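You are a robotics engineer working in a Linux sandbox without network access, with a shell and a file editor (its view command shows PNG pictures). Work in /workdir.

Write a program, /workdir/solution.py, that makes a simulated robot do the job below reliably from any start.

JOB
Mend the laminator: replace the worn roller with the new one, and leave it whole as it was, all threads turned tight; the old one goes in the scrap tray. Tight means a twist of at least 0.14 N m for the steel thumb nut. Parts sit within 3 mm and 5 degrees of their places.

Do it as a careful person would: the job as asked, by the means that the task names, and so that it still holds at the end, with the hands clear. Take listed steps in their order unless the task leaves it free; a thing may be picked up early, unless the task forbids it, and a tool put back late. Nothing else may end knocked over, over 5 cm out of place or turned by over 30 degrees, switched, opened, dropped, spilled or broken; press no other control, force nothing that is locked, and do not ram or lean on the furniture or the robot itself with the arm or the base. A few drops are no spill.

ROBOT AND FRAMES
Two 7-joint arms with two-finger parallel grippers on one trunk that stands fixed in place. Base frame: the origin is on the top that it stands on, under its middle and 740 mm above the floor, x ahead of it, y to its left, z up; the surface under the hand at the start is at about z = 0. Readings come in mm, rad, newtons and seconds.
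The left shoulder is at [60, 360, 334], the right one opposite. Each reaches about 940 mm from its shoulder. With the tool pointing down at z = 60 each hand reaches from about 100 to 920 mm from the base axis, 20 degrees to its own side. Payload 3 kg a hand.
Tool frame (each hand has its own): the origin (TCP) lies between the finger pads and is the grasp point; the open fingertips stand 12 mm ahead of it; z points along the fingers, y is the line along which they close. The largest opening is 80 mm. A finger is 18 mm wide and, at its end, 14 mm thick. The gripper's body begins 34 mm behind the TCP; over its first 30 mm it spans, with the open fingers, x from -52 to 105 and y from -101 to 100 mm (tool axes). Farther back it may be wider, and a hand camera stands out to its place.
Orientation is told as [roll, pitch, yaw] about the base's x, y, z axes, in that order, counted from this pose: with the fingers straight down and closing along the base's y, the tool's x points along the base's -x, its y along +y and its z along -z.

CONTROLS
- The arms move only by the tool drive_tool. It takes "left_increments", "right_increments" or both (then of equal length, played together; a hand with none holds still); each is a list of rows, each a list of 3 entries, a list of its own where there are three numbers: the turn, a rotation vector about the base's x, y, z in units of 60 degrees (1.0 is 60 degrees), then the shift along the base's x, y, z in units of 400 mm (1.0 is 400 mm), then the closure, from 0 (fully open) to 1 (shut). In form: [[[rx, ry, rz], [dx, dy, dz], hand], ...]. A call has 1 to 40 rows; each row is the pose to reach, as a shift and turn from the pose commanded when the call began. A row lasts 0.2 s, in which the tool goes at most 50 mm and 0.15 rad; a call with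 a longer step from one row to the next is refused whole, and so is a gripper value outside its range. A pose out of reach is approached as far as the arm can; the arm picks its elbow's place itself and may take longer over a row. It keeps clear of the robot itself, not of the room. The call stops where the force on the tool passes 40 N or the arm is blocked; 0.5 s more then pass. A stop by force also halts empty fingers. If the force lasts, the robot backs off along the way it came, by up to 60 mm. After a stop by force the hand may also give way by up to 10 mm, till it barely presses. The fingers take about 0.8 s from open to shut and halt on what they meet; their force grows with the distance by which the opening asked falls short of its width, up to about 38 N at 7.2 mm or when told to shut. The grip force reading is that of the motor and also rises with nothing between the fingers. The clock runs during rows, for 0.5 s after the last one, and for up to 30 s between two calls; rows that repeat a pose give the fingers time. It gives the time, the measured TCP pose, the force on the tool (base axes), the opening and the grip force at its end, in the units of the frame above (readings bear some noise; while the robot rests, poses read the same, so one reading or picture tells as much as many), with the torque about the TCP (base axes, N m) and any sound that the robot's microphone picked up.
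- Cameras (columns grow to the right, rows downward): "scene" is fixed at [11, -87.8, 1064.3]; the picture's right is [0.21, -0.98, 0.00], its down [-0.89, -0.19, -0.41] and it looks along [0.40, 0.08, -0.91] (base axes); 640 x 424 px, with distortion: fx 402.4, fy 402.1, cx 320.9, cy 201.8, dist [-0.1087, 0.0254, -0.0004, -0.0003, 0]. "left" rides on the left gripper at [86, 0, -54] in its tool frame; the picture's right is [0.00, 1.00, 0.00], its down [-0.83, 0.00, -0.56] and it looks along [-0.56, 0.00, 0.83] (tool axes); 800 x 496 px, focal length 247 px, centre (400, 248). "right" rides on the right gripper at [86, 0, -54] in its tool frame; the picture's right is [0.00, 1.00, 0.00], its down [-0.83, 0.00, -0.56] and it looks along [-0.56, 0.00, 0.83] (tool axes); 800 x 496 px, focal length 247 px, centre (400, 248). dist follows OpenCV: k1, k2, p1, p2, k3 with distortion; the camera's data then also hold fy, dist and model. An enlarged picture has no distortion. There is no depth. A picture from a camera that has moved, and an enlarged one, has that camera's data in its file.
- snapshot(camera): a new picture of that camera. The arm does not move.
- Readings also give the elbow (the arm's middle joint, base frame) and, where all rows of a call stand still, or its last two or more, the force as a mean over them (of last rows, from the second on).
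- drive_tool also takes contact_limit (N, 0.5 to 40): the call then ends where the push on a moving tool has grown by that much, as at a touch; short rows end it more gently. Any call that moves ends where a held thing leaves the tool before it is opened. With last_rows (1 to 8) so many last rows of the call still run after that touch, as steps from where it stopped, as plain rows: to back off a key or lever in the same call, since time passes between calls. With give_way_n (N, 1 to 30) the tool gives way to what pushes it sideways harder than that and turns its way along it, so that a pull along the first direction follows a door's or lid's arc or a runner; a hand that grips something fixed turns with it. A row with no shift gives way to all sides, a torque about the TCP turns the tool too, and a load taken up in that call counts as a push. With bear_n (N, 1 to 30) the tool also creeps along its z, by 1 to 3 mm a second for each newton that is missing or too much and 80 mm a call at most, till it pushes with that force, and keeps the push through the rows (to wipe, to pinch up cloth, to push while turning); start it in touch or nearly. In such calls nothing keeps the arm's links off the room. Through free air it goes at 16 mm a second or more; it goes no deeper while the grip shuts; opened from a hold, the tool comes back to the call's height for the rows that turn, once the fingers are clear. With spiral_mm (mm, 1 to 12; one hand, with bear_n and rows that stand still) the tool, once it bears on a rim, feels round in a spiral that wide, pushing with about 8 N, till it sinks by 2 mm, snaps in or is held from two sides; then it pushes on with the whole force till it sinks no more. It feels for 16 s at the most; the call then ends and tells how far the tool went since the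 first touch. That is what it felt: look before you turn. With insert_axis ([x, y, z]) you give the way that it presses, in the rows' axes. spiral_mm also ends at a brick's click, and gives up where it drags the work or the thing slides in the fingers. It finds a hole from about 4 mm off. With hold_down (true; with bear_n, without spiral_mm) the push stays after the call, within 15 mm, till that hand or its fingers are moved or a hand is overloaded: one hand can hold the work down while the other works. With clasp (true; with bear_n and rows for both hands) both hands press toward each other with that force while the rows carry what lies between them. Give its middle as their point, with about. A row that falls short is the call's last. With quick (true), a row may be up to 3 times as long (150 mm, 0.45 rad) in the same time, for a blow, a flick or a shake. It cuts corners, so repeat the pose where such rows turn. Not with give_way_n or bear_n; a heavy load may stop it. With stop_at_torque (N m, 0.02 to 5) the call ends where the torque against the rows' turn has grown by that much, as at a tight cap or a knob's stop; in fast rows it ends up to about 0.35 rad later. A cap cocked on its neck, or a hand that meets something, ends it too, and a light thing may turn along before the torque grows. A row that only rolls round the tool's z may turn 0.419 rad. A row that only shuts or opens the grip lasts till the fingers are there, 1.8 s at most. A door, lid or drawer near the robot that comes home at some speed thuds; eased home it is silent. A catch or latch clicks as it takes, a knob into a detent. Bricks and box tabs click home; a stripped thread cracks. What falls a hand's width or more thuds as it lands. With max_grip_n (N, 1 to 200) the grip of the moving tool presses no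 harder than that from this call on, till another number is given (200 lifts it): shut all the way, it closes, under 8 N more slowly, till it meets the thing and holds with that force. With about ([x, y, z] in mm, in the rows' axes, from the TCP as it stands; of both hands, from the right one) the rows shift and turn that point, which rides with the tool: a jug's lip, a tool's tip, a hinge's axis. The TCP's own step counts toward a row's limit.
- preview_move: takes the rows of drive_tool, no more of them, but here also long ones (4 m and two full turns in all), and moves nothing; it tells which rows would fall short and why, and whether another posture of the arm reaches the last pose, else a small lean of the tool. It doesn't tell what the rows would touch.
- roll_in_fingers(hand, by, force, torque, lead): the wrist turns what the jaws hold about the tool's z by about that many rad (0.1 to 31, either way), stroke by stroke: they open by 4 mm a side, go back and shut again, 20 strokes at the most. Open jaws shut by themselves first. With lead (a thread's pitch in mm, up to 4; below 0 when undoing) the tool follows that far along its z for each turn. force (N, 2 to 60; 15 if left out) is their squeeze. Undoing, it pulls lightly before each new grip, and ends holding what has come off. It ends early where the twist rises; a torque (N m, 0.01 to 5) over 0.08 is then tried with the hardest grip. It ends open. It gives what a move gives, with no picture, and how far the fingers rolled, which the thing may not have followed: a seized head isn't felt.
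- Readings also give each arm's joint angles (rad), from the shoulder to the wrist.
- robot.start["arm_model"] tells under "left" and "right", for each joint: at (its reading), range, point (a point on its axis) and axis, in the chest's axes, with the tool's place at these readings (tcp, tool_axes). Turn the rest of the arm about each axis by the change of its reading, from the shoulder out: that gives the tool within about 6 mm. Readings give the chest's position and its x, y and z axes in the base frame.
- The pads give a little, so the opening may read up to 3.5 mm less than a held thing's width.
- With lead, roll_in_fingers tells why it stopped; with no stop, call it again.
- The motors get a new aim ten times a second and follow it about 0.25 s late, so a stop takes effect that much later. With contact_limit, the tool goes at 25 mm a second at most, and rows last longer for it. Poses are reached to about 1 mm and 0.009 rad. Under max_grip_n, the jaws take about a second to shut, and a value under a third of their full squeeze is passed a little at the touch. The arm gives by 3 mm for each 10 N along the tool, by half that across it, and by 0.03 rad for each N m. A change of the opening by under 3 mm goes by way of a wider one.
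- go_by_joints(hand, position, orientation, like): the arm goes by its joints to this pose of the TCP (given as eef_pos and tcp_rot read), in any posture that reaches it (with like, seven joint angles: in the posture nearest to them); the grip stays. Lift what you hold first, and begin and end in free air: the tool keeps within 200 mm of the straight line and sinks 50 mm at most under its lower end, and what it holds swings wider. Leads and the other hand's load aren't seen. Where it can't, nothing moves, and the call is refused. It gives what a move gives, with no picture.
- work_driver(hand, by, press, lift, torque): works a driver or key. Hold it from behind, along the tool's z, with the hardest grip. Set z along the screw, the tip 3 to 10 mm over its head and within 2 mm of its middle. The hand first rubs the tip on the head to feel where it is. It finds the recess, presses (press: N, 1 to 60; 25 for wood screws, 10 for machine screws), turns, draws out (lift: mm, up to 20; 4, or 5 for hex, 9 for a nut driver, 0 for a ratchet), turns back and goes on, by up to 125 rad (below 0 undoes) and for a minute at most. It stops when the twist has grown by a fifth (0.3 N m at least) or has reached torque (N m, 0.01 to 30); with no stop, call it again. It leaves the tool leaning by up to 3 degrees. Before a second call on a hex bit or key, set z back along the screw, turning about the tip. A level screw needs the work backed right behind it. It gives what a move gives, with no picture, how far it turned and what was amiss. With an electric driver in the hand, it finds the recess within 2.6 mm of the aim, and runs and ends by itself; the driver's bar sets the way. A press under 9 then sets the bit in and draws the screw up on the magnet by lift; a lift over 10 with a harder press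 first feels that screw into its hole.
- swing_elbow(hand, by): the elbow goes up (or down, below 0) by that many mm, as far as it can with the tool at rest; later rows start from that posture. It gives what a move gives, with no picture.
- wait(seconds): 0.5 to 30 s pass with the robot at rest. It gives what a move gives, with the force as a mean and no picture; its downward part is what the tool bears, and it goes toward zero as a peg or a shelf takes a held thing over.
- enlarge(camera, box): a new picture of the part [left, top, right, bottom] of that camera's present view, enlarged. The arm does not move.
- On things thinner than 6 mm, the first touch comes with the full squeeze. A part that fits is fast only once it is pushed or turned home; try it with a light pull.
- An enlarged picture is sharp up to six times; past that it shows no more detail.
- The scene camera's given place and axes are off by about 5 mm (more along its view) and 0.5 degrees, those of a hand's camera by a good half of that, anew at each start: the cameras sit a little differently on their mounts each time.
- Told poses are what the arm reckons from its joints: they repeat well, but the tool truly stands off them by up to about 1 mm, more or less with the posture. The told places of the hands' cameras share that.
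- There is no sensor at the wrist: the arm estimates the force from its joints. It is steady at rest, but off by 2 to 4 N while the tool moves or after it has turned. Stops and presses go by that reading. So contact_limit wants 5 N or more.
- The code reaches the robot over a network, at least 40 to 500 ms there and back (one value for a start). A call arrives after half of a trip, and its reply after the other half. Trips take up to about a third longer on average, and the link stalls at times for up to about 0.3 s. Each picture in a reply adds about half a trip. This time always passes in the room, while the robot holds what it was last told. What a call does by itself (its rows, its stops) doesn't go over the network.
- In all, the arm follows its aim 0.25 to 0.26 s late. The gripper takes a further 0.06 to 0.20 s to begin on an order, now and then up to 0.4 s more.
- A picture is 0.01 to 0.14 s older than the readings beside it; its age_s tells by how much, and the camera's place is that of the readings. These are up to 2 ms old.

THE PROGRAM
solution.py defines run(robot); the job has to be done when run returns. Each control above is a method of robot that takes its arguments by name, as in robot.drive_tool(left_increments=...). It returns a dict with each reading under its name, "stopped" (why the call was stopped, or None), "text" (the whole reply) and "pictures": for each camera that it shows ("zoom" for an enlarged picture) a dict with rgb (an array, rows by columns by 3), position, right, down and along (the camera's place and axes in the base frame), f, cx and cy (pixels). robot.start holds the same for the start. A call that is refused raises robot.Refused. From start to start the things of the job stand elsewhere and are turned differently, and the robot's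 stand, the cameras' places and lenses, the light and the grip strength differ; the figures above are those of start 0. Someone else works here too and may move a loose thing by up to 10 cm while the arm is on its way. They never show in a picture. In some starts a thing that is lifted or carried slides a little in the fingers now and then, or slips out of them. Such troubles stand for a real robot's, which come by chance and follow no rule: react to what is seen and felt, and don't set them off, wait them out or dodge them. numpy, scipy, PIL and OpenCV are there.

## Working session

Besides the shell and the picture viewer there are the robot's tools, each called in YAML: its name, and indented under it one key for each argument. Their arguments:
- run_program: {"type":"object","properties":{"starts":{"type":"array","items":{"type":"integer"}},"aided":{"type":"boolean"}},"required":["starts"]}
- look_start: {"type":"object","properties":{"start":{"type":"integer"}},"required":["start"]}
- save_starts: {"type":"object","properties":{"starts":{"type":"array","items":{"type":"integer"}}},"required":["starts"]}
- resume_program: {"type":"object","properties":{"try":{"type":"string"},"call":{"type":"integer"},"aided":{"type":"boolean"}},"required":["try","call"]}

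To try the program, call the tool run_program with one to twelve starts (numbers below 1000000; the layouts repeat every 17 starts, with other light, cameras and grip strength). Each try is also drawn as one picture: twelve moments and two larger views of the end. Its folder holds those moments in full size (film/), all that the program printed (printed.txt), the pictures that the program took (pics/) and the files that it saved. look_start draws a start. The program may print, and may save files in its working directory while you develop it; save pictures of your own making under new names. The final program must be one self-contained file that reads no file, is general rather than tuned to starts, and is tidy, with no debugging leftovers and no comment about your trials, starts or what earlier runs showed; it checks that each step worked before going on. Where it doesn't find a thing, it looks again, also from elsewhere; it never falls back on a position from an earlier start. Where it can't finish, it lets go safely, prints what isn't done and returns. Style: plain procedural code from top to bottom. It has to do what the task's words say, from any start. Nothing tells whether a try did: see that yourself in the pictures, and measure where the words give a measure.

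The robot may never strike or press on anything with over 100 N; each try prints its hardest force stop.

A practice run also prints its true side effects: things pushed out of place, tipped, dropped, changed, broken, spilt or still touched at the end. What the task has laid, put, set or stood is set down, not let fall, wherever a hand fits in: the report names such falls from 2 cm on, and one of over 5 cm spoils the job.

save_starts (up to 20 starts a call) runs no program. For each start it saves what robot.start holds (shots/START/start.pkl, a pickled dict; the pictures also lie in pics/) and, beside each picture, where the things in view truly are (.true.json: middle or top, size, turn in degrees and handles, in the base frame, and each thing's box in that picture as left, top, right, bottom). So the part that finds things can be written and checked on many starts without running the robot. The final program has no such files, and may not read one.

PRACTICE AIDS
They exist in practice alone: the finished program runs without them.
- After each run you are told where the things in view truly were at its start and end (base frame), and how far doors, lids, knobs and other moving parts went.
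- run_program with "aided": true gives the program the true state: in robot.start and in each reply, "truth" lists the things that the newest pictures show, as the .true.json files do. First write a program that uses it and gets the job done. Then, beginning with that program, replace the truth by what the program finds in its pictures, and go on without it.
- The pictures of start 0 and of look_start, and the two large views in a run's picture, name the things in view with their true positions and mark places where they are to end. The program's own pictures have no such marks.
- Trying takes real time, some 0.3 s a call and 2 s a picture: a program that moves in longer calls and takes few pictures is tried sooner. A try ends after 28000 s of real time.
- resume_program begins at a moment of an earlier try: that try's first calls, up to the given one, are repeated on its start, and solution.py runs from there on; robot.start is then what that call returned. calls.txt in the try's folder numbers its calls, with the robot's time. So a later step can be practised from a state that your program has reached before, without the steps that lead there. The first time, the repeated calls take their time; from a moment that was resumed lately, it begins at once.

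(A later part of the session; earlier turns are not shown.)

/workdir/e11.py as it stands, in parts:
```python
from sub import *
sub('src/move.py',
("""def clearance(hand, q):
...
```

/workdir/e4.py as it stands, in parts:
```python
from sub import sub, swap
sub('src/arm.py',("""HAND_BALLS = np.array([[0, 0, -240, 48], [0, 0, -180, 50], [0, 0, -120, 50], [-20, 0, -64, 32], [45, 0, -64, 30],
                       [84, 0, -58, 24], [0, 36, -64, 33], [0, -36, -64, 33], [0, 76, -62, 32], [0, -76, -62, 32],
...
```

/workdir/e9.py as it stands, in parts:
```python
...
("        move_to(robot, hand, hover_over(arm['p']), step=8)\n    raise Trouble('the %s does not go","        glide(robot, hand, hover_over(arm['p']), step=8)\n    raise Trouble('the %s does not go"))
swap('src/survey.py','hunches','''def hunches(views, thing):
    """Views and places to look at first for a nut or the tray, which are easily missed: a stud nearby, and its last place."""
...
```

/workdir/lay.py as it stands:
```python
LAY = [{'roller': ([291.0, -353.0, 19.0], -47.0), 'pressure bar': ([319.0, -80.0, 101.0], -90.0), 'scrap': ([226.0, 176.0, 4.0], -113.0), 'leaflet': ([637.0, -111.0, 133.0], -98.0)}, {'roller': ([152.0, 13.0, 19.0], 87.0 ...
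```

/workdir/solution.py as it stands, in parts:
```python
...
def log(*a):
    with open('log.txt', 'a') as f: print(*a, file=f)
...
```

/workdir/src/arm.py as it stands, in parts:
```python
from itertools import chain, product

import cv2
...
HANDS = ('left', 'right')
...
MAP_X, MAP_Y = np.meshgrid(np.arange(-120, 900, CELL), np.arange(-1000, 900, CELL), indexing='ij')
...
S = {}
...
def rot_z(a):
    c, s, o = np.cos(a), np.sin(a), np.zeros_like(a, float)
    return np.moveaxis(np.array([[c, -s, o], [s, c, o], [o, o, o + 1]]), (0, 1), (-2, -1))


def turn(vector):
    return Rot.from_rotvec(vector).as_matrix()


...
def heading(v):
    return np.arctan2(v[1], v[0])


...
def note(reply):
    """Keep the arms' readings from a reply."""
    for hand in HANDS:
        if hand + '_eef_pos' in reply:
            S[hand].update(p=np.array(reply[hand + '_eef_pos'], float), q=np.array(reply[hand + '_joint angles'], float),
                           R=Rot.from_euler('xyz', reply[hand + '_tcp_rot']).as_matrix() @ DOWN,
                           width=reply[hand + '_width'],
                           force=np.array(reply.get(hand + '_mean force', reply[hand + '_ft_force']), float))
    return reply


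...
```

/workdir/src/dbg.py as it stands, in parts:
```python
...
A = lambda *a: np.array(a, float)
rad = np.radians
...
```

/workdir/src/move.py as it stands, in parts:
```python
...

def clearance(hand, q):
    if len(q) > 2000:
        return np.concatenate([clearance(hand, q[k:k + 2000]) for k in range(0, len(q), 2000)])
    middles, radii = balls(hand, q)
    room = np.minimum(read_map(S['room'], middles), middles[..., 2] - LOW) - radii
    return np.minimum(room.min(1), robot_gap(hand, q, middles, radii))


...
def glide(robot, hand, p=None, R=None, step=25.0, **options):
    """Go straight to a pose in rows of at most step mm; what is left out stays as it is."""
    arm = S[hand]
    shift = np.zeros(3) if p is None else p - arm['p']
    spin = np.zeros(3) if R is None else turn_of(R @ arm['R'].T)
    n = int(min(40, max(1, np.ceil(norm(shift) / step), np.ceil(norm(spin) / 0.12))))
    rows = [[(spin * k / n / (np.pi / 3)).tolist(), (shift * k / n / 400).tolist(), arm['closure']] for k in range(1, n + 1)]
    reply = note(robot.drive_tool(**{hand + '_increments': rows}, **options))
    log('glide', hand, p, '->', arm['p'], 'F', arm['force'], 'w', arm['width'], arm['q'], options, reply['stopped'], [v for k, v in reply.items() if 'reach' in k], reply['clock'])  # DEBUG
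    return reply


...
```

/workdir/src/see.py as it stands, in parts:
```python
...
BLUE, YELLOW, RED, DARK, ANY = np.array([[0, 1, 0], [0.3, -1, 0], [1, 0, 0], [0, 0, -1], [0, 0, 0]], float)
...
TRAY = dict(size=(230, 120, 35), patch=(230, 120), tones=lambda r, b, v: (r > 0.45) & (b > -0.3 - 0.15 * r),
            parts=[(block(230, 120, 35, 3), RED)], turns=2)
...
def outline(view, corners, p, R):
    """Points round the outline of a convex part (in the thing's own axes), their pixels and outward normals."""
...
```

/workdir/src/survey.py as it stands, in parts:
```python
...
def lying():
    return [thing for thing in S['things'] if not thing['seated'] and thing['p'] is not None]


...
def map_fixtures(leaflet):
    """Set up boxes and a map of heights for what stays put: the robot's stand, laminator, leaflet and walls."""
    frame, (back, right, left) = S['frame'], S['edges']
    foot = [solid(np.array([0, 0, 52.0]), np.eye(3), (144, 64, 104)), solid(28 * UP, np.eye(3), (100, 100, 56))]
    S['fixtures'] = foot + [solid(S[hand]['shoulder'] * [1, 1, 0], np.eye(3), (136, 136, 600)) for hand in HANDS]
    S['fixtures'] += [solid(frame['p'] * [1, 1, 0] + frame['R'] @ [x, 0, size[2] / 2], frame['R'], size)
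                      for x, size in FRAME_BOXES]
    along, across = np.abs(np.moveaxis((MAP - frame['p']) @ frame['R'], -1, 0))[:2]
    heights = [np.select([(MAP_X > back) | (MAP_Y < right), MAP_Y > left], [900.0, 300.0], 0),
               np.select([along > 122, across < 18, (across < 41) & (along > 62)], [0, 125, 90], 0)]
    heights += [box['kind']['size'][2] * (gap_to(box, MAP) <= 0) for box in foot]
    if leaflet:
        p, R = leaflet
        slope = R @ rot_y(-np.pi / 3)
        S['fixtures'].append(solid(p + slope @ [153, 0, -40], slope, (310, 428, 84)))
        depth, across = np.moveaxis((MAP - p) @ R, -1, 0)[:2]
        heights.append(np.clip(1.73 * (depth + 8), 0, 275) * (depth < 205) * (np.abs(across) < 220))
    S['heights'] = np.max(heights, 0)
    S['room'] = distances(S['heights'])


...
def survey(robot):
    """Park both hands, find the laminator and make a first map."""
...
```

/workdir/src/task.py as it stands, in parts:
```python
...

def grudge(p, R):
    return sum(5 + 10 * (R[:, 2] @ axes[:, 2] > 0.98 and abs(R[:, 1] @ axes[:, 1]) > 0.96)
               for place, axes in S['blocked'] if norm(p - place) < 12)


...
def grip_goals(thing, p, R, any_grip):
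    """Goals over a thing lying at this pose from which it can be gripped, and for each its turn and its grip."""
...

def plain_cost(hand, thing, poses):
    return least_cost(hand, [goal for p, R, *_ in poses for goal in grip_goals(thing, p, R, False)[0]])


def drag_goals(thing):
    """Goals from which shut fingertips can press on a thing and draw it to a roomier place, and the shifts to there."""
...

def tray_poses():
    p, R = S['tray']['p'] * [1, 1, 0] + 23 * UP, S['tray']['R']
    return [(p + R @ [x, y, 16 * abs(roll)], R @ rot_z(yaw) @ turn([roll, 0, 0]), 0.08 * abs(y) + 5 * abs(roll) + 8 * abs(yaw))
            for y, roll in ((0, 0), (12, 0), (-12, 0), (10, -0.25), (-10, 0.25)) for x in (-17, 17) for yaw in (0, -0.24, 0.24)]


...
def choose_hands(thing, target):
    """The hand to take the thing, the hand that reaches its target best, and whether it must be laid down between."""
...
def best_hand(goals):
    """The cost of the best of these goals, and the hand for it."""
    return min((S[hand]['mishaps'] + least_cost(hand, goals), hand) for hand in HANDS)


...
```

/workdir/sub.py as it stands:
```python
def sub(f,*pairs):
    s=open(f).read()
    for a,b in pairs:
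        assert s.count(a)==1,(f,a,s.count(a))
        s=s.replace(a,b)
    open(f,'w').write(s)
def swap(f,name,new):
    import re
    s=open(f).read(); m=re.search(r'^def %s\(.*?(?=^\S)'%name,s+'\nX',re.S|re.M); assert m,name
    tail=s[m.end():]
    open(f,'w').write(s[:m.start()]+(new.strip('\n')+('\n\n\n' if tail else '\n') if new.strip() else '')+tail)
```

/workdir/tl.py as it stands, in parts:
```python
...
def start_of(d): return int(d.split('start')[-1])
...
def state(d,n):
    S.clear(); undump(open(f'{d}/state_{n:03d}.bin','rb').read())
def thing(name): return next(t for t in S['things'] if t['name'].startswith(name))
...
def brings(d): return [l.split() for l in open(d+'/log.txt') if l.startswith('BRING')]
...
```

```bash
cd /workdir; sed -n 300,580p src/task.py
```

```text
    thing = S[hand]['holds']
    thing.update(p=p, R=level(R))
    S[hand]['holds'] = None
    jaws(robot, hand, thing['kind']['opening'])


def rise(robot, hand):
    p = S[hand]['p']
    glide(robot, hand, np.maximum(p, hover_over(p)), step=15)
    if S[hand]['holds'] is None:
        jaws(robot, hand, 80)


def lay_down(robot, hand, p, R):
    """Set the held thing down from over this pose, and see that it lies there."""
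    thing = S[hand]['holds']
    seen = look_in_hand(robot, hand)
    tcp, axes = tool_for(hand, p, R)
    move_to(robot, hand, hover_over(tcp), axes)
    glide(robot, hand, tcp - 0.5 * UP, axes, step=8, contact_limit=8)
    if S[hand]['width'] < 8 or norm(S[hand]['p'] - tcp) > (8 if seen else 20):
        raise Trouble('the %s was not brought down' % thing['name'])
    release(robot, hand, p, R)
    rise(robot, hand)
    if not spot(robot, [look(robot, hand)], thing, 130):
        raise Trouble('the %s is not where it was set down' % thing['name'])


def put_on_bench(robot, hand, taker):
    """Lay the held thing on bare bench, where the taker can get it with its plain grip."""
    thing = S[hand]['holds']
    poses = free_poses(thing, S[hand]['p'], {hand, taker})
    p, R = carry_over(robot, hand, [(p, R, cost + min(25, plain_cost(taker, thing, [(p, R)]))) for p, R, cost in poses])
    try:
        lay_down(robot, hand, p, R)
    except Trouble:
        S['bare'] &= norm((MAP - p)[..., :2]) > 30
        raise


def on_bench(thing):
    """Whether the thing lies the right way up on the bench itself."""
    return (not thing['seated'] and lies_level(thing) and not thing['kind'].get('quarters')
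            and gap_to(S['tray'], thing['p']) > 0 and gap_to(S['frame'], thing['p']) > 0)


def put_in_tray(robot, hand):
    thing, tray = S[hand]['holds'], S['tray']
    for _ in range(4):
        before = dict(tray)
        p, R = carry_over(robot, hand, tray_poses())
        if not spot(robot, [look(robot, either) for either in HANDS], tray, 150, 0.68):
            raise Trouble('the tray is not where it was')
        if stayed(tray, before):
            break
    else:
        raise Trouble('the tray does not stand still')
    lay_down(robot, hand, p, R)
    if not in_tray(thing):
        raise Trouble('the %s is not inside the tray' % thing['name'])


def in_tray(thing):
    ends = thing['p'] + np.outer([-75, 75], thing['R'][:, 0])
    return not thing['seated'] and gap_to(S['tray'], ends).max() < -10 and ends[:, 2].max() < 38


def put_in_seat(robot, hand):
    """Feel the held thing down into its seat in the laminator, and let go of it there."""
    arm, thing = S[hand], S[hand]['holds']
    kind, (p, R) = thing['kind'], seat_pose(hand, thing)
    p, R = carry_over(robot, hand, [(p + 7.5 * (kind is NUT) * UP, R, 0)], 6 * (kind is BAR))
    for spiral in (5, 7, 9):
        if not look_in_hand(robot, hand):
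            raise Trouble('the %s sits askew in the fingers' % thing['name'])
        tcp, axes = tool_for(hand, p, R)
        move_to(robot, hand, hover_over(tcp), axes)
        move_to(robot, hand, tcp + kind['entry'] * UP, axes, step=10, contact_limit=12)
        reply = note(robot.drive_tool(**{hand + '_increments': [[[0, 0, 0], [0, 0, 0], 1]] * 5},
                                      bear_n=kind['press'], spiral_mm=spiral, insert_axis=[0, 0, -1]))
        log('feel', thing['name'], arm['p'] - tcp, arm['force'], arm['width'], [v for k, v in reply.items() if 'spiral' in k or 'felt' in k], reply['stopped'], reply['clock'])  # DEBUG
        if holding(hand, thing) and -5.5 < arm['p'][2] - tcp[2] < 2.5:
            release(robot, hand, arm['p'] + arm['R'] @ arm['offset'], R)
            thing['seated'] = True
            return
        glide(robot, hand, hover_over(arm['p']), step=8)
    raise Trouble('the %s does not go into its seat' % thing['name'])


def twist_stood(robot, hand):
    """Grip a nut hard and turn it on in small steps; gives the twist that it stands then."""
    jaws(robot, hand, 0, max_grip_n=200)
    resting = note(robot.wait(seconds=0.5))[hand + '_wrist_torque'][2]
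    for _ in range(6):
        glide(robot, hand, R=rot_z(-0.05) @ S[hand]['R'])
        twist = note(robot.wait(seconds=0.5))[hand + '_wrist_torque'][2] - resting
        log('twist', resting, twist, S[hand]['p'])  # DEBUG
        if twist > 0.3:
            break
    jaws(robot, hand, NUT['opening'])
    return twist


def screw_down(robot, hand, nut):
    """Turn a nut that rests on its stud down, till it is tight."""
    for _ in range(7):
        if (centre_on_stud(robot, hand, nut) < 9.5 and 'torque asked' in roll(robot, hand, 1, torque=0.25)
                and twist_stood(robot, hand) > 0.25):
            return
    raise Trouble('the %s does not get tight' % nut['name'])


def seen_seated(robot, hand, thing):
    """Look down on the thing's seat, and tell whether it is in there."""
    (p, R), view, parts = seat_pose(hand, thing), look(robot, hand), thing['kind']['parts']
    seen, axes, support = fit(view, parts, p, R, *((PLUMB, 1) if thing['kind'] is NUT else (LEVEL, 4)))
    if thing['kind'] is not NUT:
        seen, axes, support = max((seen, axes, support + 0.05), fit(view, parts, p, R, LOOSE, 4), key=lambda found: found[2])
    log('seated?', thing['name'], 'support %.2f' % support, seen - p, np.degrees(turn_of(R.T @ axes)), truth_of(thing['name']))  # DEBUG
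    return support > 0.5 and norm(seen - p) < 4.5 and (thing['kind'] is NUT or axes[:, 0] @ R[:, 0] > 0.997)


# ---------------------------------------------------------------- the job

def choose_hands(thing, target):
    """The hand to take the thing, the hand that reaches its target best, and whether it must be laid down between."""
    here, there = {}, {}
    for hand in HANDS:
        pose = seat_pose(hand, thing) if thing['seated'] else (thing['p'], thing['R'])
        goals = [] if target == 'bench' else tray_poses() if target == 'tray' else [seat_pose(hand, thing)]
        upright = dict(thing, kind=NUT) if 'quarters' in thing['kind'] else thing
        here[hand] = S[hand]['mishaps'] + plain_cost(hand, thing, [pose])
        there[hand] = S[hand]['mishaps'] + plain_cost(hand, upright, goals) if goals else 0
    hand, taker = min(HANDS, key=lambda h: here[h] + there[h]), min(HANDS, key=there.get)
    log('STEP', thing['name'], target, A(*here.values()), A(*there.values()), hand)  # DEBUG
    relay = here[hand] > 25 + S[hand]['mishaps'] or there[hand] > there[taker] + 12 or not (thing['seated'] or on_bench(thing))
    return min(HANDS, key=here.get) if relay else hand, taker, relay


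def best_hand(goals):
    """The cost of the best of these goals, and the hand for it."""
    return min((S[hand]['mishaps'] + least_cost(hand, goals), hand) for hand in HANDS)


def drag_if_cramped(robot, thing, grip_cost):
    """Draw a thing on the bench to a roomier place, if that is much easier than gripping it; tells whether it was."""
    if grip_cost < 28 or thing['p'][2] > thing['kind']['size'][2] / 2 + 14 or gap_to(S['tray'], thing['p']) < 0:
        return False
    goals, shifts = drag_goals(thing)
    cost, hand = best_hand(goals)
    log('DRAG?', thing['name'], grip_cost, cost, hand)  # DEBUG
    if not cost + 15 < grip_cost:
        return False
    drag(robot, hand, thing, goals, shifts)
    return True


def attempt(robot, thing, target):
    """One go at bringing a thing to the 'bench', the 'tray' or its 'seat'; tells whether it is there now."""
    if S['tray']['p'] is None:
        find(robot, S['tray'])
    find(robot, thing)
    if (target == 'bench' and on_bench(thing)) or (target == 'tray' and in_tray(thing)):
        return True
    hand, taker, relay = choose_hands(thing, target)
    if relay and not thing['seated']:
        cost, hand = best_hand(grip_goals(thing, thing['p'], thing['R'], True)[0])
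        if drag_if_cramped(robot, thing, cost):
            return False
    S[hand]['mishaps'] += 3
    plain = pick_up(robot, hand, thing, relay and not thing['seated'])
    quarters = thing['kind'].get('quarters')
    if quarters and plain:
        thing['kind'] = NUTS[quarters - 1]
        S[hand]['axes'] = S[hand]['axes'] @ rot_y(-1.5)
    if relay or quarters or target == 'bench':
        put_on_bench(robot, hand, hand if target == 'bench' else taker)
    elif target == 'tray':
        put_in_tray(robot, hand)
    else:
        put_in_seat(robot, hand)
        if thing['kind'] is NUT:
            screw_down(robot, hand, thing)
        rise(robot, hand)
        if not seen_seated(robot, hand, thing):
            thing['seated'] = thing['kind'] is NUT
            raise Trouble('the %s does not sit in its place' % thing['name'])
    S[hand]['mishaps'] -= 3
    return on_bench(thing) if target == 'bench' else in_tray(thing) if target == 'tray' else thing['seated']


def let_go(robot, hand):
    """Lower the held thing straight down till it rests, and open the fingers."""
    arm = S[hand]
    glide(robot, hand, arm['p'] * [1, 1, 0] + 12 * UP, step=10, contact_limit=8)
    release(robot, hand, arm['p'] + arm['R'] @ arm['offset'], arm['R'] @ arm['axes'])
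    rise(robot, hand)


def clear_hands(robot):
    """Set down what a hand still holds, and park both."""
    note(robot.wait(seconds=0.5))
    for hand in HANDS:
        arm = S[hand]
        for tries_left in (4, 3, 2, 1, 0):
            if arm['holds'] is not None and arm['width'] < 8:
                arm['holds']['p'] = arm['p'] * [1, 1, 0] + arm['holds']['kind']['size'][2] / 2 * UP
                arm['holds'] = None
            if arm['holds'] is not None and tries_left < 2:
                let_go(robot, hand)
            if arm['holds'] is None and arm['closure'] == 1:
                jaws(robot, hand, arm['width'] + 18)
            if arm['p'][2] < hover_over(arm['p'])[2] - 5 and (arm['closure'] or clearance(hand, arm['q'][None])[0] < 4):
                rise(robot, hand)
            try:
                if arm['holds'] is not None:
                    put_on_bench(robot, hand, hand)
                if arm['closure']:
                    jaws(robot, hand, 80)
                park(robot, hand)
                break
            except Trouble as trouble:
                print('While clearing the hands:', trouble)


def bring(robot, thing, target):
    """Go on trying till the thing is at its target, with both hands parked."""
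    S['blocked'], troubles = [], 0
    for hand in HANDS:
        S[hand]['mishaps'] = 0
    for _ in range(20):
        dump(robot, thing, target)  # DEBUG
        try:
            done = attempt(robot, thing, target)
        except Trouble as trouble:
            print('Trying again:', trouble)
            log('TROUBLE', trouble, truth_now(robot))  # DEBUG
            done, troubles = False, troubles + (3 if 'not to be seen' in str(trouble) else 1)
        clear_hands(robot)
        if done:
            return
        if troubles > 8:
            break
    raise Trouble('the %s could not be brought to the %s' % (thing['name'], target))


def new_thing(name, kind, seat=None, seated=False):
    return dict(name=name, kind=kind, seat=seat, seated=seated, p=None, R=np.eye(3))


def run(robot):
    robot = spy(robot)  # DEBUG
    read_arms(robot.start)
    S['tray'] = new_thing('tray', TRAY)
    new, worn = new_thing('new roller', ROLLER, -26 * UP), new_thing('worn roller', WORN, -26 * UP, True)
    bar = new_thing('bar', BAR, 0 * UP, True)
    nuts = [new_thing(name, NUT, top - 8.5 * UP, True) for name, top in zip(('first nut', 'second nut'), NUT_TOPS)]
    S['things'] = [S['tray'], new, worn, bar] + nuts
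    steps = [(nuts[0], 'bench'), (nuts[1], 'bench'), (bar, 'bench'), (worn, 'tray'),
             (new, 'seat'), (bar, 'seat'), (nuts[0], 'seat'), (nuts[1], 'seat'), (worn, 'tray')]
    try:
        survey(robot)
        for hand in HANDS:
            calibrate(robot, hand)
        map_all(robot, S['left']['frame'])
        while steps:
            bring(robot, *steps[0])
            steps.pop(0)
        print('Done.')
    except Trouble as trouble:
        print('Stopped: %s. Not done: %s.' % (trouble, ', '.join('%s to the %s' % (t['name'], to) for t, to in steps)))
        clear_hands(robot)
```

```bash
cd /workdir; cat src/see.py
```

```text
# ---------------------------------------------------------------- seeing

def disc(radius, z, n=48):
    a = np.linspace(0, 2 * np.pi, n, endpoint=False)
    return np.c_[radius * np.cos(a), radius * np.sin(a), np.full(n, z)]


def block(length, width, height, bevel):
    corners = np.array([[x, y, z] for x in (-1, 1) for y in (-1, 1) for z in (-1, 1)])
    return np.concatenate([corners * (np.divide([length, width, height], 2) - bevel * (1 - face)) for face in np.eye(3)])


def nut_parts(quarters):
    head, collar = np.r_[disc(15.1, -2.9), disc(15.2, 7.9), disc(14.7, 8.5)], np.r_[disc(9, -8.5), disc(9, -2.9)]
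    parts = [(head, ANY), (disc(15, 8.4), ANY), (disc(4.1, 8.2), DARK),
             (collar, ANY), (disc(15, -2.8), ANY), (disc(8.8, -8.4), ANY), (disc(4.1, -8.2), DARK)]
    return [(corners @ rot_y(quarters * np.pi / 2), tint) for corners, tint in parts]


def roller_parts(tint, depth=38):
    """The rubber and the two bearing blocks, of which only so much from the top down is taken."""
    rubber = np.r_[disc(17, -59.5, 36), disc(17, 59.5, 36)][:, [2, 0, 1]]
    return [(rubber, tint)] + [(block(14, 38, depth, 1) + [x, 0, 19 - depth / 2], DARK) for x in (-75, 75)]


# A picture's tones are the logarithms of red / green, blue / green and brightness, less those of the bench.
# A kind of thing has a size, a patch of telling tones to search for, and convex parts (corners, and the tint that
# is stronger inside than outside, or None for any edge) whose outlines give its exact pose. Its plain grip is a
# shift towards the camera, a height over its middle and a lean; other_grips add a tilt and serve in cramped places.
# It goes into its seat from entry mm above, pressed with press N. NUTS are a nut upright, on its rim and on its head.
BLUE, YELLOW, RED, DARK, ANY = np.array([[0, 1, 0], [0.3, -1, 0], [1, 0, 0], [0, 0, -1], [0, 0, 0]], float)
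NUT = dict(size=(30, 30, 17), patch=(28, 28), tones=lambda r, b, v: (b - r < -0.11) & (np.abs(r) < 0.35) & (v > -0.9),
           parts=nut_parts(0), quarters=0, turns=12, opening=48, widths=(26, 32), entry=9, press=6,
           grip=(0, 6.5, 0, 0), other_grips=[(0, 8, lean, 0) for lean in (-0.55, -0.25, 0.15, 0.3, 0.6, 0.85)])
NUTS = (NUT,
        dict(NUT, size=(17, 30, 30), parts=nut_parts(1), quarters=1, turns=1, widths=(13, 34), grip=(8.5, 2.5, -0.6, 0),
             other_grips=[(0, 2.5, lean, 0) for lean in (-0.55, -0.25, 0, 0.3, 0.6, 0.85)]),
        dict(NUT, parts=nut_parts(2), quarters=2, grip=(2.5, 8.5, -0.6, 0),
             other_grips=[(0, 8, lean, 0) for lean in (-0.25, 0, 0.3, 0.6, 0.85)]))
BAR = dict(size=(226, 26, 14), patch=(226, 28), tones=lambda r, b, v: (b > 0.18) & (b - r > 0.15),
           parts=[(block(226, 26, 14, 1), BLUE)] + [(disc(5, 7, 32) + [x, 0, 0], -BLUE) for x in (-98, 98)],
           turns=2, opening=48, widths=(22.7, 28.7), entry=31, press=8, grip=(10, 7.4, 0, 0),
           other_grips=[(shift, 9, lean, 0) for shift in (-102, -70, -35, 0, 35, 70, 102)
                        for lean in (-0.4, 0, 0.35, 0.9 if shift < -60 else 0.62)])
ROLLER = dict(size=(164, 38, 38), patch=(122, 34), tones=lambda r, b, v: (r > 0.5) & (b < -0.3 - 0.3 * r),
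              parts=roller_parts(YELLOW), held_parts=roller_parts(YELLOW, 3),
              turns=2, opening=50, widths=(30.3, 36.3), entry=37, press=10, grip=(0, 3, 0.14, 0),
              other_grips=[(shift, 7 if tilt or lean > 0.3 else 3, lean, tilt) for shift in (-48, -24, 0, 24, 48)
                           for lean in (-0.3, 0.14, 0.7 if shift < -40 else 0.48) for tilt in (-0.28, 0, 0.28)])
WORN = dict(ROLLER, tones=lambda r, b, v: (r > 0.2) & (r < 0.6) & (b < -0.2) & (b > -0.55),
            parts=roller_parts(ANY), held_parts=roller_parts(ANY, 3))
TRAY = dict(size=(230, 120, 35), patch=(230, 120), tones=lambda r, b, v: (r > 0.45) & (b > -0.3 - 0.15 * r),
            parts=[(block(230, 120, 35, 3), RED)], turns=2)
MACHINE = dict(BAR, size=(250, 100, 14), patch=(160, 28), parts=BAR['parts'][:1] + [
    (corners + [x, 0, 15.5], tint) for corners, tint in NUT['parts'] for x in (-98, 98)])
LEAFLET = [(np.array([[x, y, z] for x, z in ((0, 0), (153, 265)) for y in (-210, 210)], float), ANY)]
FRAME_BOXES = [(0, (268, 104, 10)), (0, (134, 34, 57))] + [
    (side * x, size) for x, size in ((89.5, (46, 68, 90)), (98, (8, 8, 121))) for side in (-1, 1)]
NUT_TOPS = np.array([[98, 0, 24], [-98, 0, 24]], float)
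FINGER = np.array([[x, y, z] for x in (-12, 12) for y, z in ((-1.5, 14), (16, 14), (-1.5, -12), (38, -34), (4, -34))])

# A pose's support is the share of its outlines that lie on edges in the picture; over SURE it is beyond doubt.
SURE = 0.74

# How far a pose may well be off, along (mm) and about (rad) the thing's own axes.
LEVEL = np.array([20, 20, 0.01, 1e-4, 1e-4, 0.2])
FREE = np.array([30, 30, 30, 0.2, 0.3, 0.3])
LOOSE = np.array([5, 3, 4, 0.02, 0.1, 0.05])
PLUMB = np.array([0.4, 0.4, 4, 1e-4, 1e-4, 1e-4])


def as_view(picture, hand, past_load=True):
    """A hand camera's picture as tones, with the camera's corrected place and axes, and what the hand leaves open."""
    arm = S[hand]
    axes = np.array([picture[k] for k in ('right', 'down', 'along')], float).T
    light = np.log(cv2.GaussianBlur(picture['rgb'].astype(np.float32), (0, 0), 0.8) + 10)
    tones = light @ np.array([[1, 0, 1 / 3], [-1, -1, 1 / 3], [0, 1, 1 / 3]], np.float32) - arm['bench_tones']
    view = remounted(dict(eye=np.array(picture['position'], float), axes=axes, f=picture['f'], tones=tones, hand=hand,
                          centre=np.array([picture['cx'], picture['cy']], float)), arm['mount'])
    view['open'] = np.zeros(tones.shape[:2], np.uint8)
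    view['open'][3:int(np.clip(project(view, arm['p'] + arm['R'] @ [22, 0, -33])[0][1], 3, len(tones) - 3)), 3:-3] = 1
    covers = [(FINGER + [0, arm['width'] / 2, 0]) * [1, side, 1] for side in (-1, 1)]
    if past_load and arm['holds'] is not None:
        covers += [arm['offset'] + 1.05 * corners @ arm['axes'].T for corners, _ in arm['holds']['kind']['parts']]
    for corners in covers:
        pixels = project(view, arm['p'] + corners @ arm['R'].T)[0]
        cv2.fillConvexPoly(view['open'], cv2.convexHull(pixels.round().astype(np.int32)), 0)
    return view


def remounted(view, error):
    return dict(view, eye=view['eye'] + view['axes'] @ error[:3], axes=view['axes'] @ turn(error[3:]))


def project(view, points):
    """Pixels of points, and the pixels per mm there."""
    d = (points - view['eye']) @ view['axes']
    scale = view['f'] / np.maximum(d[..., 2], 5)
    return view['centre'] + d[..., :2] * scale[..., None], scale


def in_sight(view, pixels):
    """Inside the picture and not behind the gripper."""
    return ndimage.map_coordinates(view['open'], [pixels[..., 1], pixels[..., 0]], order=0) > 0


def tones_at(view, pixels):
    return cv2.remap(view['tones'], pixels.astype(np.float32), None, cv2.INTER_LINEAR, borderMode=cv2.BORDER_REPLICATE)


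def specks(tones):
    """Where small greyish things stand out from the bench round them."""
    levels = (tones * [160, 160, 60] + 128).clip(0, 255).astype(np.uint8)
    around = cv2.medianBlur(levels, 25) - 128.0
    return ((norm(levels - 128.0 - around) > 12) & (np.abs(tones[..., 0]) < 0.35) & (tones[..., 1] - tones[..., 0] < 0.05)
            & (np.abs(around[..., 1] - around[..., 0]) < 18))


def search(view, kind, z, weights):
    """The best match for a kind of thing whose middle is at height z, over the map's cells that have a weight."""
    grain, half = CELL / 3, np.array(kind['patch']) / 2
    wanted = np.argwhere(weights > 0)
    if not len(wanted):
        return 0.0, None, None
    low, high = np.maximum(wanted.min(0) - int(half[0] / CELL) - 4, 0), wanted.max(0) + int(half[0] / CELL) + 5
    weights = np.kron(weights[low[0]:high[0], low[1]:high[1]], np.ones((3, 3)))
    x, y = (np.indices(weights.shape) - 1) * grain
    points = MAP[low[0], low[1]] + np.stack([x, y, 0 * x + z], -1)
    pixels = project(view, points + kind['size'][2] / 4 * UP)[0]
    tones = tones_at(view, pixels)
    match = specks(tones) if kind is NUTS[1] else kind['tones'](*np.moveaxis(tones, -1, 0))
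    match = np.where(in_sight(view, pixels), match, np.float32(0.2))
    side = np.arange(-int((half[0] + 40) / grain), int((half[0] + 40) / grain) + 1) * grain
    around = np.stack(np.meshgrid(side, side, indexing='ij'), -1)
    best = (-1.0, None, None)
    for yaw in np.radians(np.arange(0, 180, 4) if half[0] > half[1] else [0]):
        out = (np.abs(around @ rot_z(yaw)[:2, :2]) - half).max(-1)
        patch, border = out < 0, (out > 9) & (out < 20)
        score = weights * cv2.filter2D(match, -1, patch / patch.sum() - border / border.sum(), borderType=cv2.BORDER_CONSTANT)
        if score.max() > best[0]:
            spots = points[score > score.max() - 0.003]
            best = (score.max(), spots[len(spots) // 2], rot_z(yaw))
    return best


def outline(view, corners, p, R):
    """Points round the outline of a convex part (in the thing's own axes), their pixels and outward normals."""
    pixels = project(view, p + corners @ R.T)[0]
    ring = cv2.convexHull(pixels.astype(np.float32), returnPoints=False)[:, 0]
    ahead = np.roll(ring, -1)
    normals = (pixels[ahead] - pixels[ring])[:, ::-1] * [1, -1]
    normals *= (np.sign((normals * (pixels[ring] - pixels.mean(0))).sum(1)) / (norm(normals) + 1e-9))[:, None]
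    n = 1 + (norm(corners[ahead] - corners[ring]) / 2.5).astype(int)
    side = np.repeat(np.arange(len(n)), n)
    t = ((np.arange(n.sum()) - (n.cumsum() - n)[side] + 0.5) / n[side])[:, None]
    points = (1 - t) * corners[ring[side]] + t * corners[ahead[side]]
    return points, project(view, p + points @ R.T)[0], normals[side]


def visible_outlines(view, parts, p, R):
    """Points, pixels, normals, tints and weights of the parts' outlines, where no gripper or other part hides them."""
    eye, rows = (view['eye'] - p) @ R, []
    lines = [outline(view, corners, p, R) + (corners.min(0), corners.max(0)) for corners, _ in parts]
    for (points, pixels, normals, low, high), (_, tint) in zip(lines, parts):
        seen = in_sight(view, pixels)
        for _, border, outward, start, end in lines:
            if (end - start).min() > 1 and ((start > high - 0.5) & (eye > start) | (end < low + 0.5) & (eye < end)).any():
                seen &= (pixels @ outward.T - (border * outward).sum(1)).max(1) > 1.5
        rows.append(np.c_[points, pixels, normals, np.tile(np.r_[tint, 1 / np.sqrt(seen.sum() + 1)], (len(seen), 1))][seen])
    return np.split(np.concatenate(rows), [3, 5, 7, 10], 1)


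def contrast(view, pixels, across, tints):
    step = tones_at(view, pixels - across) - tones_at(view, pixels + across)
    return np.where(tints.any(-1), (step * tints).sum(-1), norm(step * [2, 2, 1]))


def slide_into_place(view, parts, p, R, reach):
    """The level shift of up to reach mm that lays the outlines best on the picture's edges."""
    steps = np.linspace(-reach, reach, 25)
    shifts = np.stack(np.meshgrid(steps, steps, [0.0]), -1).reshape(-1, 3)
    points, _, normals, tints, weights = visible_outlines(view, parts, p, R)
    if not len(points):
        return p
    pixels, scale = project(view, p + points @ R.T + shifts[:, None])
    edge = contrast(view, pixels, normals * np.maximum(1.2, scale * reach / 12)[..., None], tints)
    return p + shifts[(np.clip(edge, 0, 0.25) @ weights[:, 0] - 0.002 * norm(shifts)).argmax()]


def fit(view, parts, p, R, slack, reach=8.0):
    """The pose that lays the parts' outlines on the picture's edges, and the share of them that lie on one."""
    start, change, t = slide_into_place(view, parts, p, R, reach), np.zeros(6), np.linspace(-1, 1, 33)
    for span in (4.0, 2.5, 1.5, 1.0, 0.7):
        place, axes = start + R @ change[:3], R @ turn(change[3:])
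        points, pixels, normals, tints, _ = visible_outlines(view, parts, place, axes)
        if len(points) < 20:
            return p, R, 0.0
        reaches = span * project(view, place + points @ axes.T)[1][:, None]
        wide, across = np.maximum(reaches, 2.5) * normals, np.maximum(reaches / 10, 1.2) * normals
        edge = contrast(view, pixels[:, None] + t[:, None] * wide[:, None], across[:, None], tints[:, None])
        best = t[(edge * (1 - 0.4 * t ** 2)).argmax(1)]
        edges, pulls = pixels + best[:, None] * wide, normals / np.maximum(reaches / 5, 0.6)
        crosswise, lengthwise = contrast(view, edges[None], np.array([across, across[:, ::-1] * [1, -1]]), ANY)
        sharp = (edge.max(1) > 0.05 + np.median(edge, 1).clip(0) / 2) & (np.abs(best) < 1) & (lengthwise < 0.8 * crosswise)

        def misses(c):
            return ((project(view, start + R @ c[:3] + points @ (R @ turn(c[3:])).T)[0] - edges) * pulls).sum(1)[sharp]

        change = least_squares(lambda c: np.r_[np.arcsinh(misses(c)), c / slack], change, x_scale=slack, max_nfev=15).x
    return start + R @ change[:3], R @ turn(change[3:]), (np.abs(misses(change)) < 3).sum() / len(points)


def best_fit(view, parts, guesses, slack, reach=8.0):
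    return max((fit(view, parts, p, R, slack, reach) for p, R in guesses), key=lambda found: found[2])


def look(robot, hand, past_load=True):
    return as_view(note(robot.snapshot(camera=hand))['pictures'][hand], hand, past_load)


def enlarged(robot, view, p, radius):
    """An enlarged view of a ball round p, or the same view if that would gain little."""
    (pixel, scale), size = project(view, p), np.array(view['open'].shape[::-1])
    factor = min(6, 3 / scale, size[1] / (2 * radius * scale))
    if factor < 1.5:
        return view
    corner = np.clip(pixel - size / factor / 2, 0, size - size / factor)
    box = np.r_[corner, corner + size / factor].astype(int).tolist()
    return as_view(robot.enlarge(camera=view['hand'], box=box)['pictures']['zoom'], view['hand'])
```

```bash
cd /workdir; cp -r src old/src_036; python3 - <<'E'
from sub import *
sub('src/survey.py',("(MAP_Y < right), MAP_Y > left]","(MAP_Y < right), MAP_Y > left + 170]"))
E
cat > t54.py <<'E'
from tl import *
d='runs/036_start132'; state(d,234); t=thing('bar'); print(S['edges'],t['p'],[ (o['name'],o['p'].round()) for o in S['things']])
c0,yaw=LAY[start_of(d)%17]['leaflet']; R=rot_z(rad(yaw+90)); map_fixtures((A(*c0)*[1,1,0]-96.5*R[:,0],R))
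print(choose_hands(t,'seat'), [plain_cost(h,t,[(t['p'],t['R'])]) for h in HANDS])
for dd in sorted(glob.glob('runs/036*')):
    b=brings(dd); 
    state(dd,int(b[-1][1])); e=np.round(S['edges']); out=[]
    for x in b:
        state(dd,int(x[1]))
        for o in lying():
            if o['kind'] is not TRAY and o['name'] not in('new roller','worn roller'):
                k=(o['name'][:3],)+tuple(int(a) for a in (o['p'][:2]/10).round()*10)
                if k not in out: out.append(k)
    print(dd[-3:],e,S['frame']['p'].round()[:2],out)
E
python3 t54.py
```

```text
(np.float64(776.0), np.float64(-768.0), np.float64(512.0)) [452.83 475.4    7.  ] [('tray', array([219., 152.,  17.])), ('new roller', array([ 318., -130.,   74.])), ('worn roller', array([218., 171.,  23.])), ('bar', array([453., 475.,   7.])), ('first nut', array([416., 248.,   9.])), ('second nut', array([534., 281.,   8.]))]
('left', 'right', False) [np.float64(0.7852745899559459), np.float64(inf)]
126 [ 776. -664.  608.] [318. -29.] [('fir', 580, -330), ('sec', 250, -250), ('bar', 560, -460)]
131 [ 776. -872.  408.] [ 319. -230.] [('fir', 430, 80), ('sec', 180, -220), ('bar', 480, 210)]
132 [ 776. -768.  512.] [ 319. -130.] [('fir', 420, 250), ('sec', 530, 280), ('bar', 510, 400), ('bar', 450, 480)]
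133 [ 784. -768.  504.] [ 319. -130.] [('fir', 380, 180), ('sec', 470, 260), ('bar', 610, 300)]
134 [ 784. -672.  608.] [320. -30.] [('fir', 520, -330), ('sec', 190, -210), ('bar', 620, -390)]
135 [ 776. -768.  512.] [ 319. -130.] [('fir', 430, 80), ('sec', 500, 180), ('bar', 490, 320)]
136 [ 776. -720.  560.] [319. -79.] [('fir', 470, 180), ('sec', 590, 240), ('bar', 510, 350)]
137 [ 784. -568.  704.] [319.  69.] [('fir', 420, -210), ('sec', 300, -170), ('bar', 500, -300)]
138 [ 784. -664.  616.] [319. -29.] [('fir', 430, -290), ('sec', 290, -250), ('bar', 530, -380)]
139 [ 776. -768.  512.] [ 319. -130.] [('fir', 420, 100), ('sec', 500, 200), ('bar', 510, 330)]
140 [ 728. -816.  456.] [ 269. -180.] [('fir', 460, 190), ('sec', 580, 210), ('bar', 430, 320), ('sec', 370, 0), ('sec', 510, 140)]
141 [ 776. -768.  512.] [ 319. -130.] [('fir', 450, 200), ('sec', 570, 220), ('bar', 500, 340)]
```

```bash
cd /workdir; cat > t55.py <<'E'
from tl import *
for d in ('runs/036_start134','runs/036_start126'):
    b=brings(d); n=[int(x[1]) for x in b if x[2]=='worn'][0]; state(d,n)
    c0,yaw=LAY[start_of(d)%17]['leaflet']; R=rot_z(rad(yaw+90)); map_fixtures((A(*c0)*[1,1,0]-96.5*R[:,0],R))
    for h in HANDS: S[h]['mishaps']=0
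    for name in ('bar','first nut'):
        t=thing(name); p0,R0=t['p'].copy(),t['R'].copy(); print(d[-3:],name,p0.round(),np.degrees(heading(R0[:,0])).round(),S['edges'])
        if name!='bar': p0[:2]=thing('bar')['p'][:2]; thing('bar')['p']=A(400,300,7)
        for a in np.arange(8)*np.pi/4:
          o=[]
          for dy in ((-0.5,0,0.5) if name=='bar' else (0,)):
            t['p']=p0+100*A(np.cos(a),np.sin(a),0); t['R']=rot_z(dy)@R0
            pc=min(plain_cost(h,t,[(t['p'],t['R'])]) for h in HANDS)
            ac=best_hand(grip_goals(t,t['p'],t['R'],True)[0])[0] if pc>25 else 0
            dc=best_hand(drag_goals(t)[0])[0] if ac>28 else 0
            o.append('%.0f/%.0f/%.0f'%(pc,ac,dc))
          print('  ',t['p'].round(),o)
        t['p'],t['R']=p0,R0
E
time python3 t55.py
```

```text
134 bar [ 624. -393.    7.] 60.0 (np.float64(784.0), np.float64(-672.0), np.float64(608.0))
   [ 724. -393.    7.] ['2/0/0', 'inf/6/0', 'inf/inf/2']
   [ 695. -322.    7.] ['7/0/0', 'inf/5/0', 'inf/inf/4']
   [ 624. -293.    7.] ['inf/7/0', '5/0/0', '5/0/0']
   [ 554. -322.    7.] ['9/0/0', 'inf/5/0', 'inf/5/0']
   [ 524. -393.    7.] ['1/0/0', '1/0/0', '1/0/0']
   [ 554. -463.    7.] ['0/0/0', '0/0/0', '0/0/0']
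   [ 624. -493.    7.] ['0/0/0', '0/0/0', '0/0/0']
   [ 695. -463.    7.] ['2/0/0', 'inf/4/0', 'inf/inf/2']
134 first nut [ 520. -329.    9.] 90.0 (np.float64(784.0), np.float64(-672.0), np.float64(608.0))
   [ 724. -393.    9.] ['2/0/0']
   [ 695. -322.    9.] ['9/0/0']
   [ 624. -293.    9.] ['6/0/0']
   [ 554. -322.    9.] ['3/0/0']
   [ 524. -393.    9.] ['1/0/0']
   [ 554. -463.    9.] ['0/0/0']
   [ 624. -493.    9.] ['0/0/0']
   [ 695. -463.    9.] ['2/0/0']
126 bar [ 560. -457.    7.] -0.0 (np.float64(776.0), np.float64(-664.0), np.float64(608.0))
   [ 660. -457.    7.] ['0/0/0', '0/0/0', '0/0/0']
   [ 631. -386.    7.] ['0/0/0', '0/0/0', '0/0/0']
   [ 560. -357.    7.] ['inf/4/0', '14/0/0', '0/0/0']
   [ 489. -386.    7.] ['1/0/0', '1/0/0', '4/0/0']
   [ 460. -457.    7.] ['1/0/0', '1/0/0', '1/0/0']
   [ 489. -527.    7.] ['1/0/0', '1/0/0', '1/0/0']
   [ 560. -557.    7.] ['0/0/0', '0/0/0', '2/0/0']
   [ 631. -527.    7.] ['0/0/0', '0/0/0', '0/0/0']
126 first nut [ 576. -328.    9.] 90.0 (np.float64(776.0), np.float64(-664.0), np.float64(608.0))
   [ 660. -457.    9.] ['1/0/0']
   [ 631. -386.    9.] ['0/0/0']
   [ 560. -357.    9.] ['0/0/0']
   [ 489. -386.    9.] ['1/0/0']
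   [ 460. -457.    9.] ['1/0/0']
   [ 489. -527.    9.] ['1/0/0']
   [ 560. -557.    9.] ['0/0/0']
   [ 631. -527.    9.] ['0/0/0']
real	0m23.219s
user	0m22.881s
sys	0m0.527s
```

```bash
cd /workdir; python3 - <<'E'
from sub import *
sub('src/task.py',
("""        reply = note(robot.drive_tool(**{hand + '_increments': [[[0, 0, 0], [0, 0, 0], 1]] * 5},
                                      bear_n=kind['press'], spiral_mm=spiral, insert_axis=[0, 0, -1]))
        log('feel', thing['name'], arm['p'] - tcp, arm['force'], arm['width'], [v for k, v in reply.items() if 'spiral' in k or 'felt' in k], reply['stopped'], reply['clock'])  # DEBUG
""","""        note(robot.drive_tool(**{hand + '_increments': [[[0, 0, 0], [0, 0, 0], 1]] * 5},
                              bear_n=kind['press'], spiral_mm=spiral, insert_axis=[0, 0, -1]))
        log('feel', thing['name'], arm['p'] - tcp, arm['width'])  # DEBUG
"""),
("""        except Trouble as trouble:
            print('Trying again:', trouble)""","""        except (Trouble, robot.Refused) as trouble:
            print('Trying again:', trouble)"""),
("""            except Trouble as trouble:
                print('While clearing""","""            except (Trouble, robot.Refused) as trouble:
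                print('While clearing"""),
("""    except Trouble as trouble:
        print('Stopped""","""    except (Trouble, robot.Refused) as trouble:
        print('Stopped"""))
sub('src/arm.py',
("""                           width=reply[hand + '_width'],
                           force=np.array(reply.get(hand + '_mean force', reply[hand + '_ft_force']), float))
""","""                           width=reply[hand + '_width'])
"""))
sub('src/move.py',("'F', arm['force'], ",""))
E
grep -n "force'" src/*.py
cat > final.sh <<'E'
#!/bin/sh
cd /workdir && cat src/arm.py src/move.py src/see.py src/survey.py src/task.py | grep -v '# DEBUG$' > solution.py && python3 -c "import solution"
E
chmod +x final.sh; ./final.sh; wc solution.py
cat > lint.py <<'E'
import ast,builtins,re
src=open('solution.py').read(); t=ast.parse(src)
loads={n.id for n in ast.walk(t) if isinstance(n,ast.Name) and isinstance(n.ctx,ast.Load)}
glob=set()
for n in t.body:
    if isinstance(n,(ast.FunctionDef,ast.ClassDef)): glob.add(n.name)
    elif isinstance(n,(ast.Import,ast.ImportFrom)): glob|={a.asname or a.name for a in n.names}
    else: glob|={m.id for m in ast.walk(n) if isinstance(m,ast.Name) and isinstance(m.ctx,ast.Store)}
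print('unused globals',glob-loads)
for f in t.body:
    if isinstance(f,ast.FunctionDef):
        st={n.id for n in ast.walk(f) if isinstance(n,ast.Name) and isinstance(n.ctx,ast.Store)}|{a.arg for n in ast.walk(f) if isinstance(n,ast.arguments) for a in n.args+([n.kwarg] if n.kwarg else [])}|{n.name for n in ast.walk(f) if isinstance(n,(ast.FunctionDef,ast.ExceptHandler)) and n is not f and n.name}
        ld={n.id for n in ast.walk(f) if isinstance(n,ast.Name) and isinstance(n.ctx,ast.Load)}
        if st-ld-{'_'}: print(f.name,'unused',st-ld-{'_'})
        if ld-st-glob-set(dir(builtins)): print(f.name,'undefined',ld-st-glob-set(dir(builtins)))
        if st&glob: print(f.name,'shadows',st&glob)
keys=set(re.findall(r"\b(\w+)=",' '.join(ast.unparse(n) for n in ast.walk(t) if isinstance(n,ast.Call) and (getattr(n.func,'id','')=='dict' or getattr(n.func,'attr','')=='update'))))
print('keys never read',[k for k in keys if "'%s'"%k not in src])
print('longest line',max(map(len,src.split('\n'))))
E
python3 lint.py; grep -n "#" solution.py
```

```text
 1448 10039 72950 solution.py
unused globals {'run'}
tool_axes shadows {'tilt', 'lean'}
read_arms shadows {'side'}
balls shadows {'side'}
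hops_along shadows {'corners'}
glide shadows {'shift'}
disc shadows {'z'}
block shadows {'y', 'x', 'z', 'corners'}
nut_parts shadows {'tint', 'corners'}
roller_parts shadows {'x', 'tint'}
as_view shadows {'side', 'corners'}
search shadows {'y', 'x', 'side', 'z'}
outline shadows {'side', 'corners'}
visible_outlines shadows {'tint', 'corners'}
enlarged shadows {'size'}
towards shadows {'z'}
open_bench shadows {'z'}
glimpses shadows {'z'}
odd_guesses shadows {'x', 'z'}
find shadows {'y', 'x'}
solid shadows {'size'}
find_leaflet shadows {'y'}
map_fixtures shadows {'size', 'x'}
nut_pixels shadows {'z'}
cramp shadows {'y', 'side', 'z'}
grip_pose shadows {'tilt', 'lean', 'shift'}
drag_goals shadows {'shift', 'lean'}
tray_poses shadows {'x', 'roll', 'y'}
centre_on_stud shadows {'z'}
keys never read []
longest line 129
18:# The arm's links (mm); balls that cover the forearm [share of its length, shift to the side, radius], and balls
19:# that cover the hand [x, y, z, radius] in its tool frame.
29:# The map of the bench: cells of CELL mm, rows along x and columns along y. Loose things are about LOW mm high.
34:# All that is known so far: the arms' state, the map and where the things are.
42:# ---------------------------------------------------------------- geometry and the arms
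139:# ---------------------------------------------------------------- planning and moving
344:# ---------------------------------------------------------------- seeing
369:# A picture's tones are the logarithms of red / green, blue / green and brightness, less those of the bench.
370:# A kind of thing has a size, a patch of telling tones to search for, and convex parts (corners, and the tint that
371:# is stronger inside than outside, or None for any edge) whose outlines give its exact pose. Its plain grip is a
372:# shift towards the camera, a height over its middle and a lean; other_grips add a tilt and serve in cramped places.
373:# It goes into its seat from entry mm above, pressed with press N. NUTS are a nut upright, on its rim and on its head.
405:# A pose's support is the share of its outlines that lie on edges in the picture; over SURE it is beyond doubt.
408:# How far a pose may well be off, along (mm) and about (rad) the thing's own axes.
575:# ---------------------------------------------------------------- getting to know the bench
895:# ---------------------------------------------------------------- grips and places
1012:# ---------------------------------------------------------------- taking and putting
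1304:# ---------------------------------------------------------------- the job
```

```bash
cd /workdir; python3 - <<'E'
from sub import *
sub('src/see.py',("or None for any edge","or ANY for any edge"))
sub('src/task.py',
("""    return [(p + R @ [x, y, 16 * abs(roll)], R @ rot_z(yaw) @ turn([roll, 0, 0]), 0.08 * abs(y) + 5 * abs(roll) + 8 * abs(yaw))
            for y, roll in""","""    return [(p + R @ [x, y, 16 * abs(tilt)], R @ rot_z(yaw) @ turn([tilt, 0, 0]), 0.08 * abs(y) + 5 * abs(tilt) + 8 * abs(yaw))
            for y, tilt in"""),
("""def tray_poses():
""","""def tray_poses():
    \"\"\"Poses with costs for a roller inside the tray.\"\"\"
"""),
("""def grudge(p, R):
""","""def grudge(p, R):
    \"\"\"A cost for poses like those at which the tool was blocked before.\"\"\"
"""),
("""def plain_cost(hand, thing, poses):
""","""def plain_cost(hand, thing, poses):
    \"\"\"The least cost for this hand of the plain grip on the thing at any of these poses.\"\"\"
"""),
("""def run(robot):
""","""def run(robot):
    \"\"\"Take the laminator apart, scrap the worn roller, build it up with the new one, and check the tray again.\"\"\"
"""))
sub('src/move.py',("""def clearance(hand, q):
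""","""def clearance(hand, q):
    \"\"\"For each posture, the least distance of the arm and its load from the room and the rest of the robot.\"\"\"
"""))
sub('src/arm.py',("from itertools import chain, product\n",'''"""Mend the laminator: undo its two thumb nuts, lift off the pressure bar, put the worn roller in the scrap tray,
seat the new roller and the bar, and turn both nuts tight.

The hands' cameras find each thing by its colour and fit its outline. Every step looks first, is checked by sight or
by feel, and is tried again if it did not work. Lengths are in mm, in the base frame; a pose is a place p and axes R.
"""
from itertools import chain, product
'''))
E
./final.sh; python3 lint.py | grep -v shadows; cp solution.py old/final_1.py
```

```text
unused globals {'run'}
keys never read []
longest line 129
```

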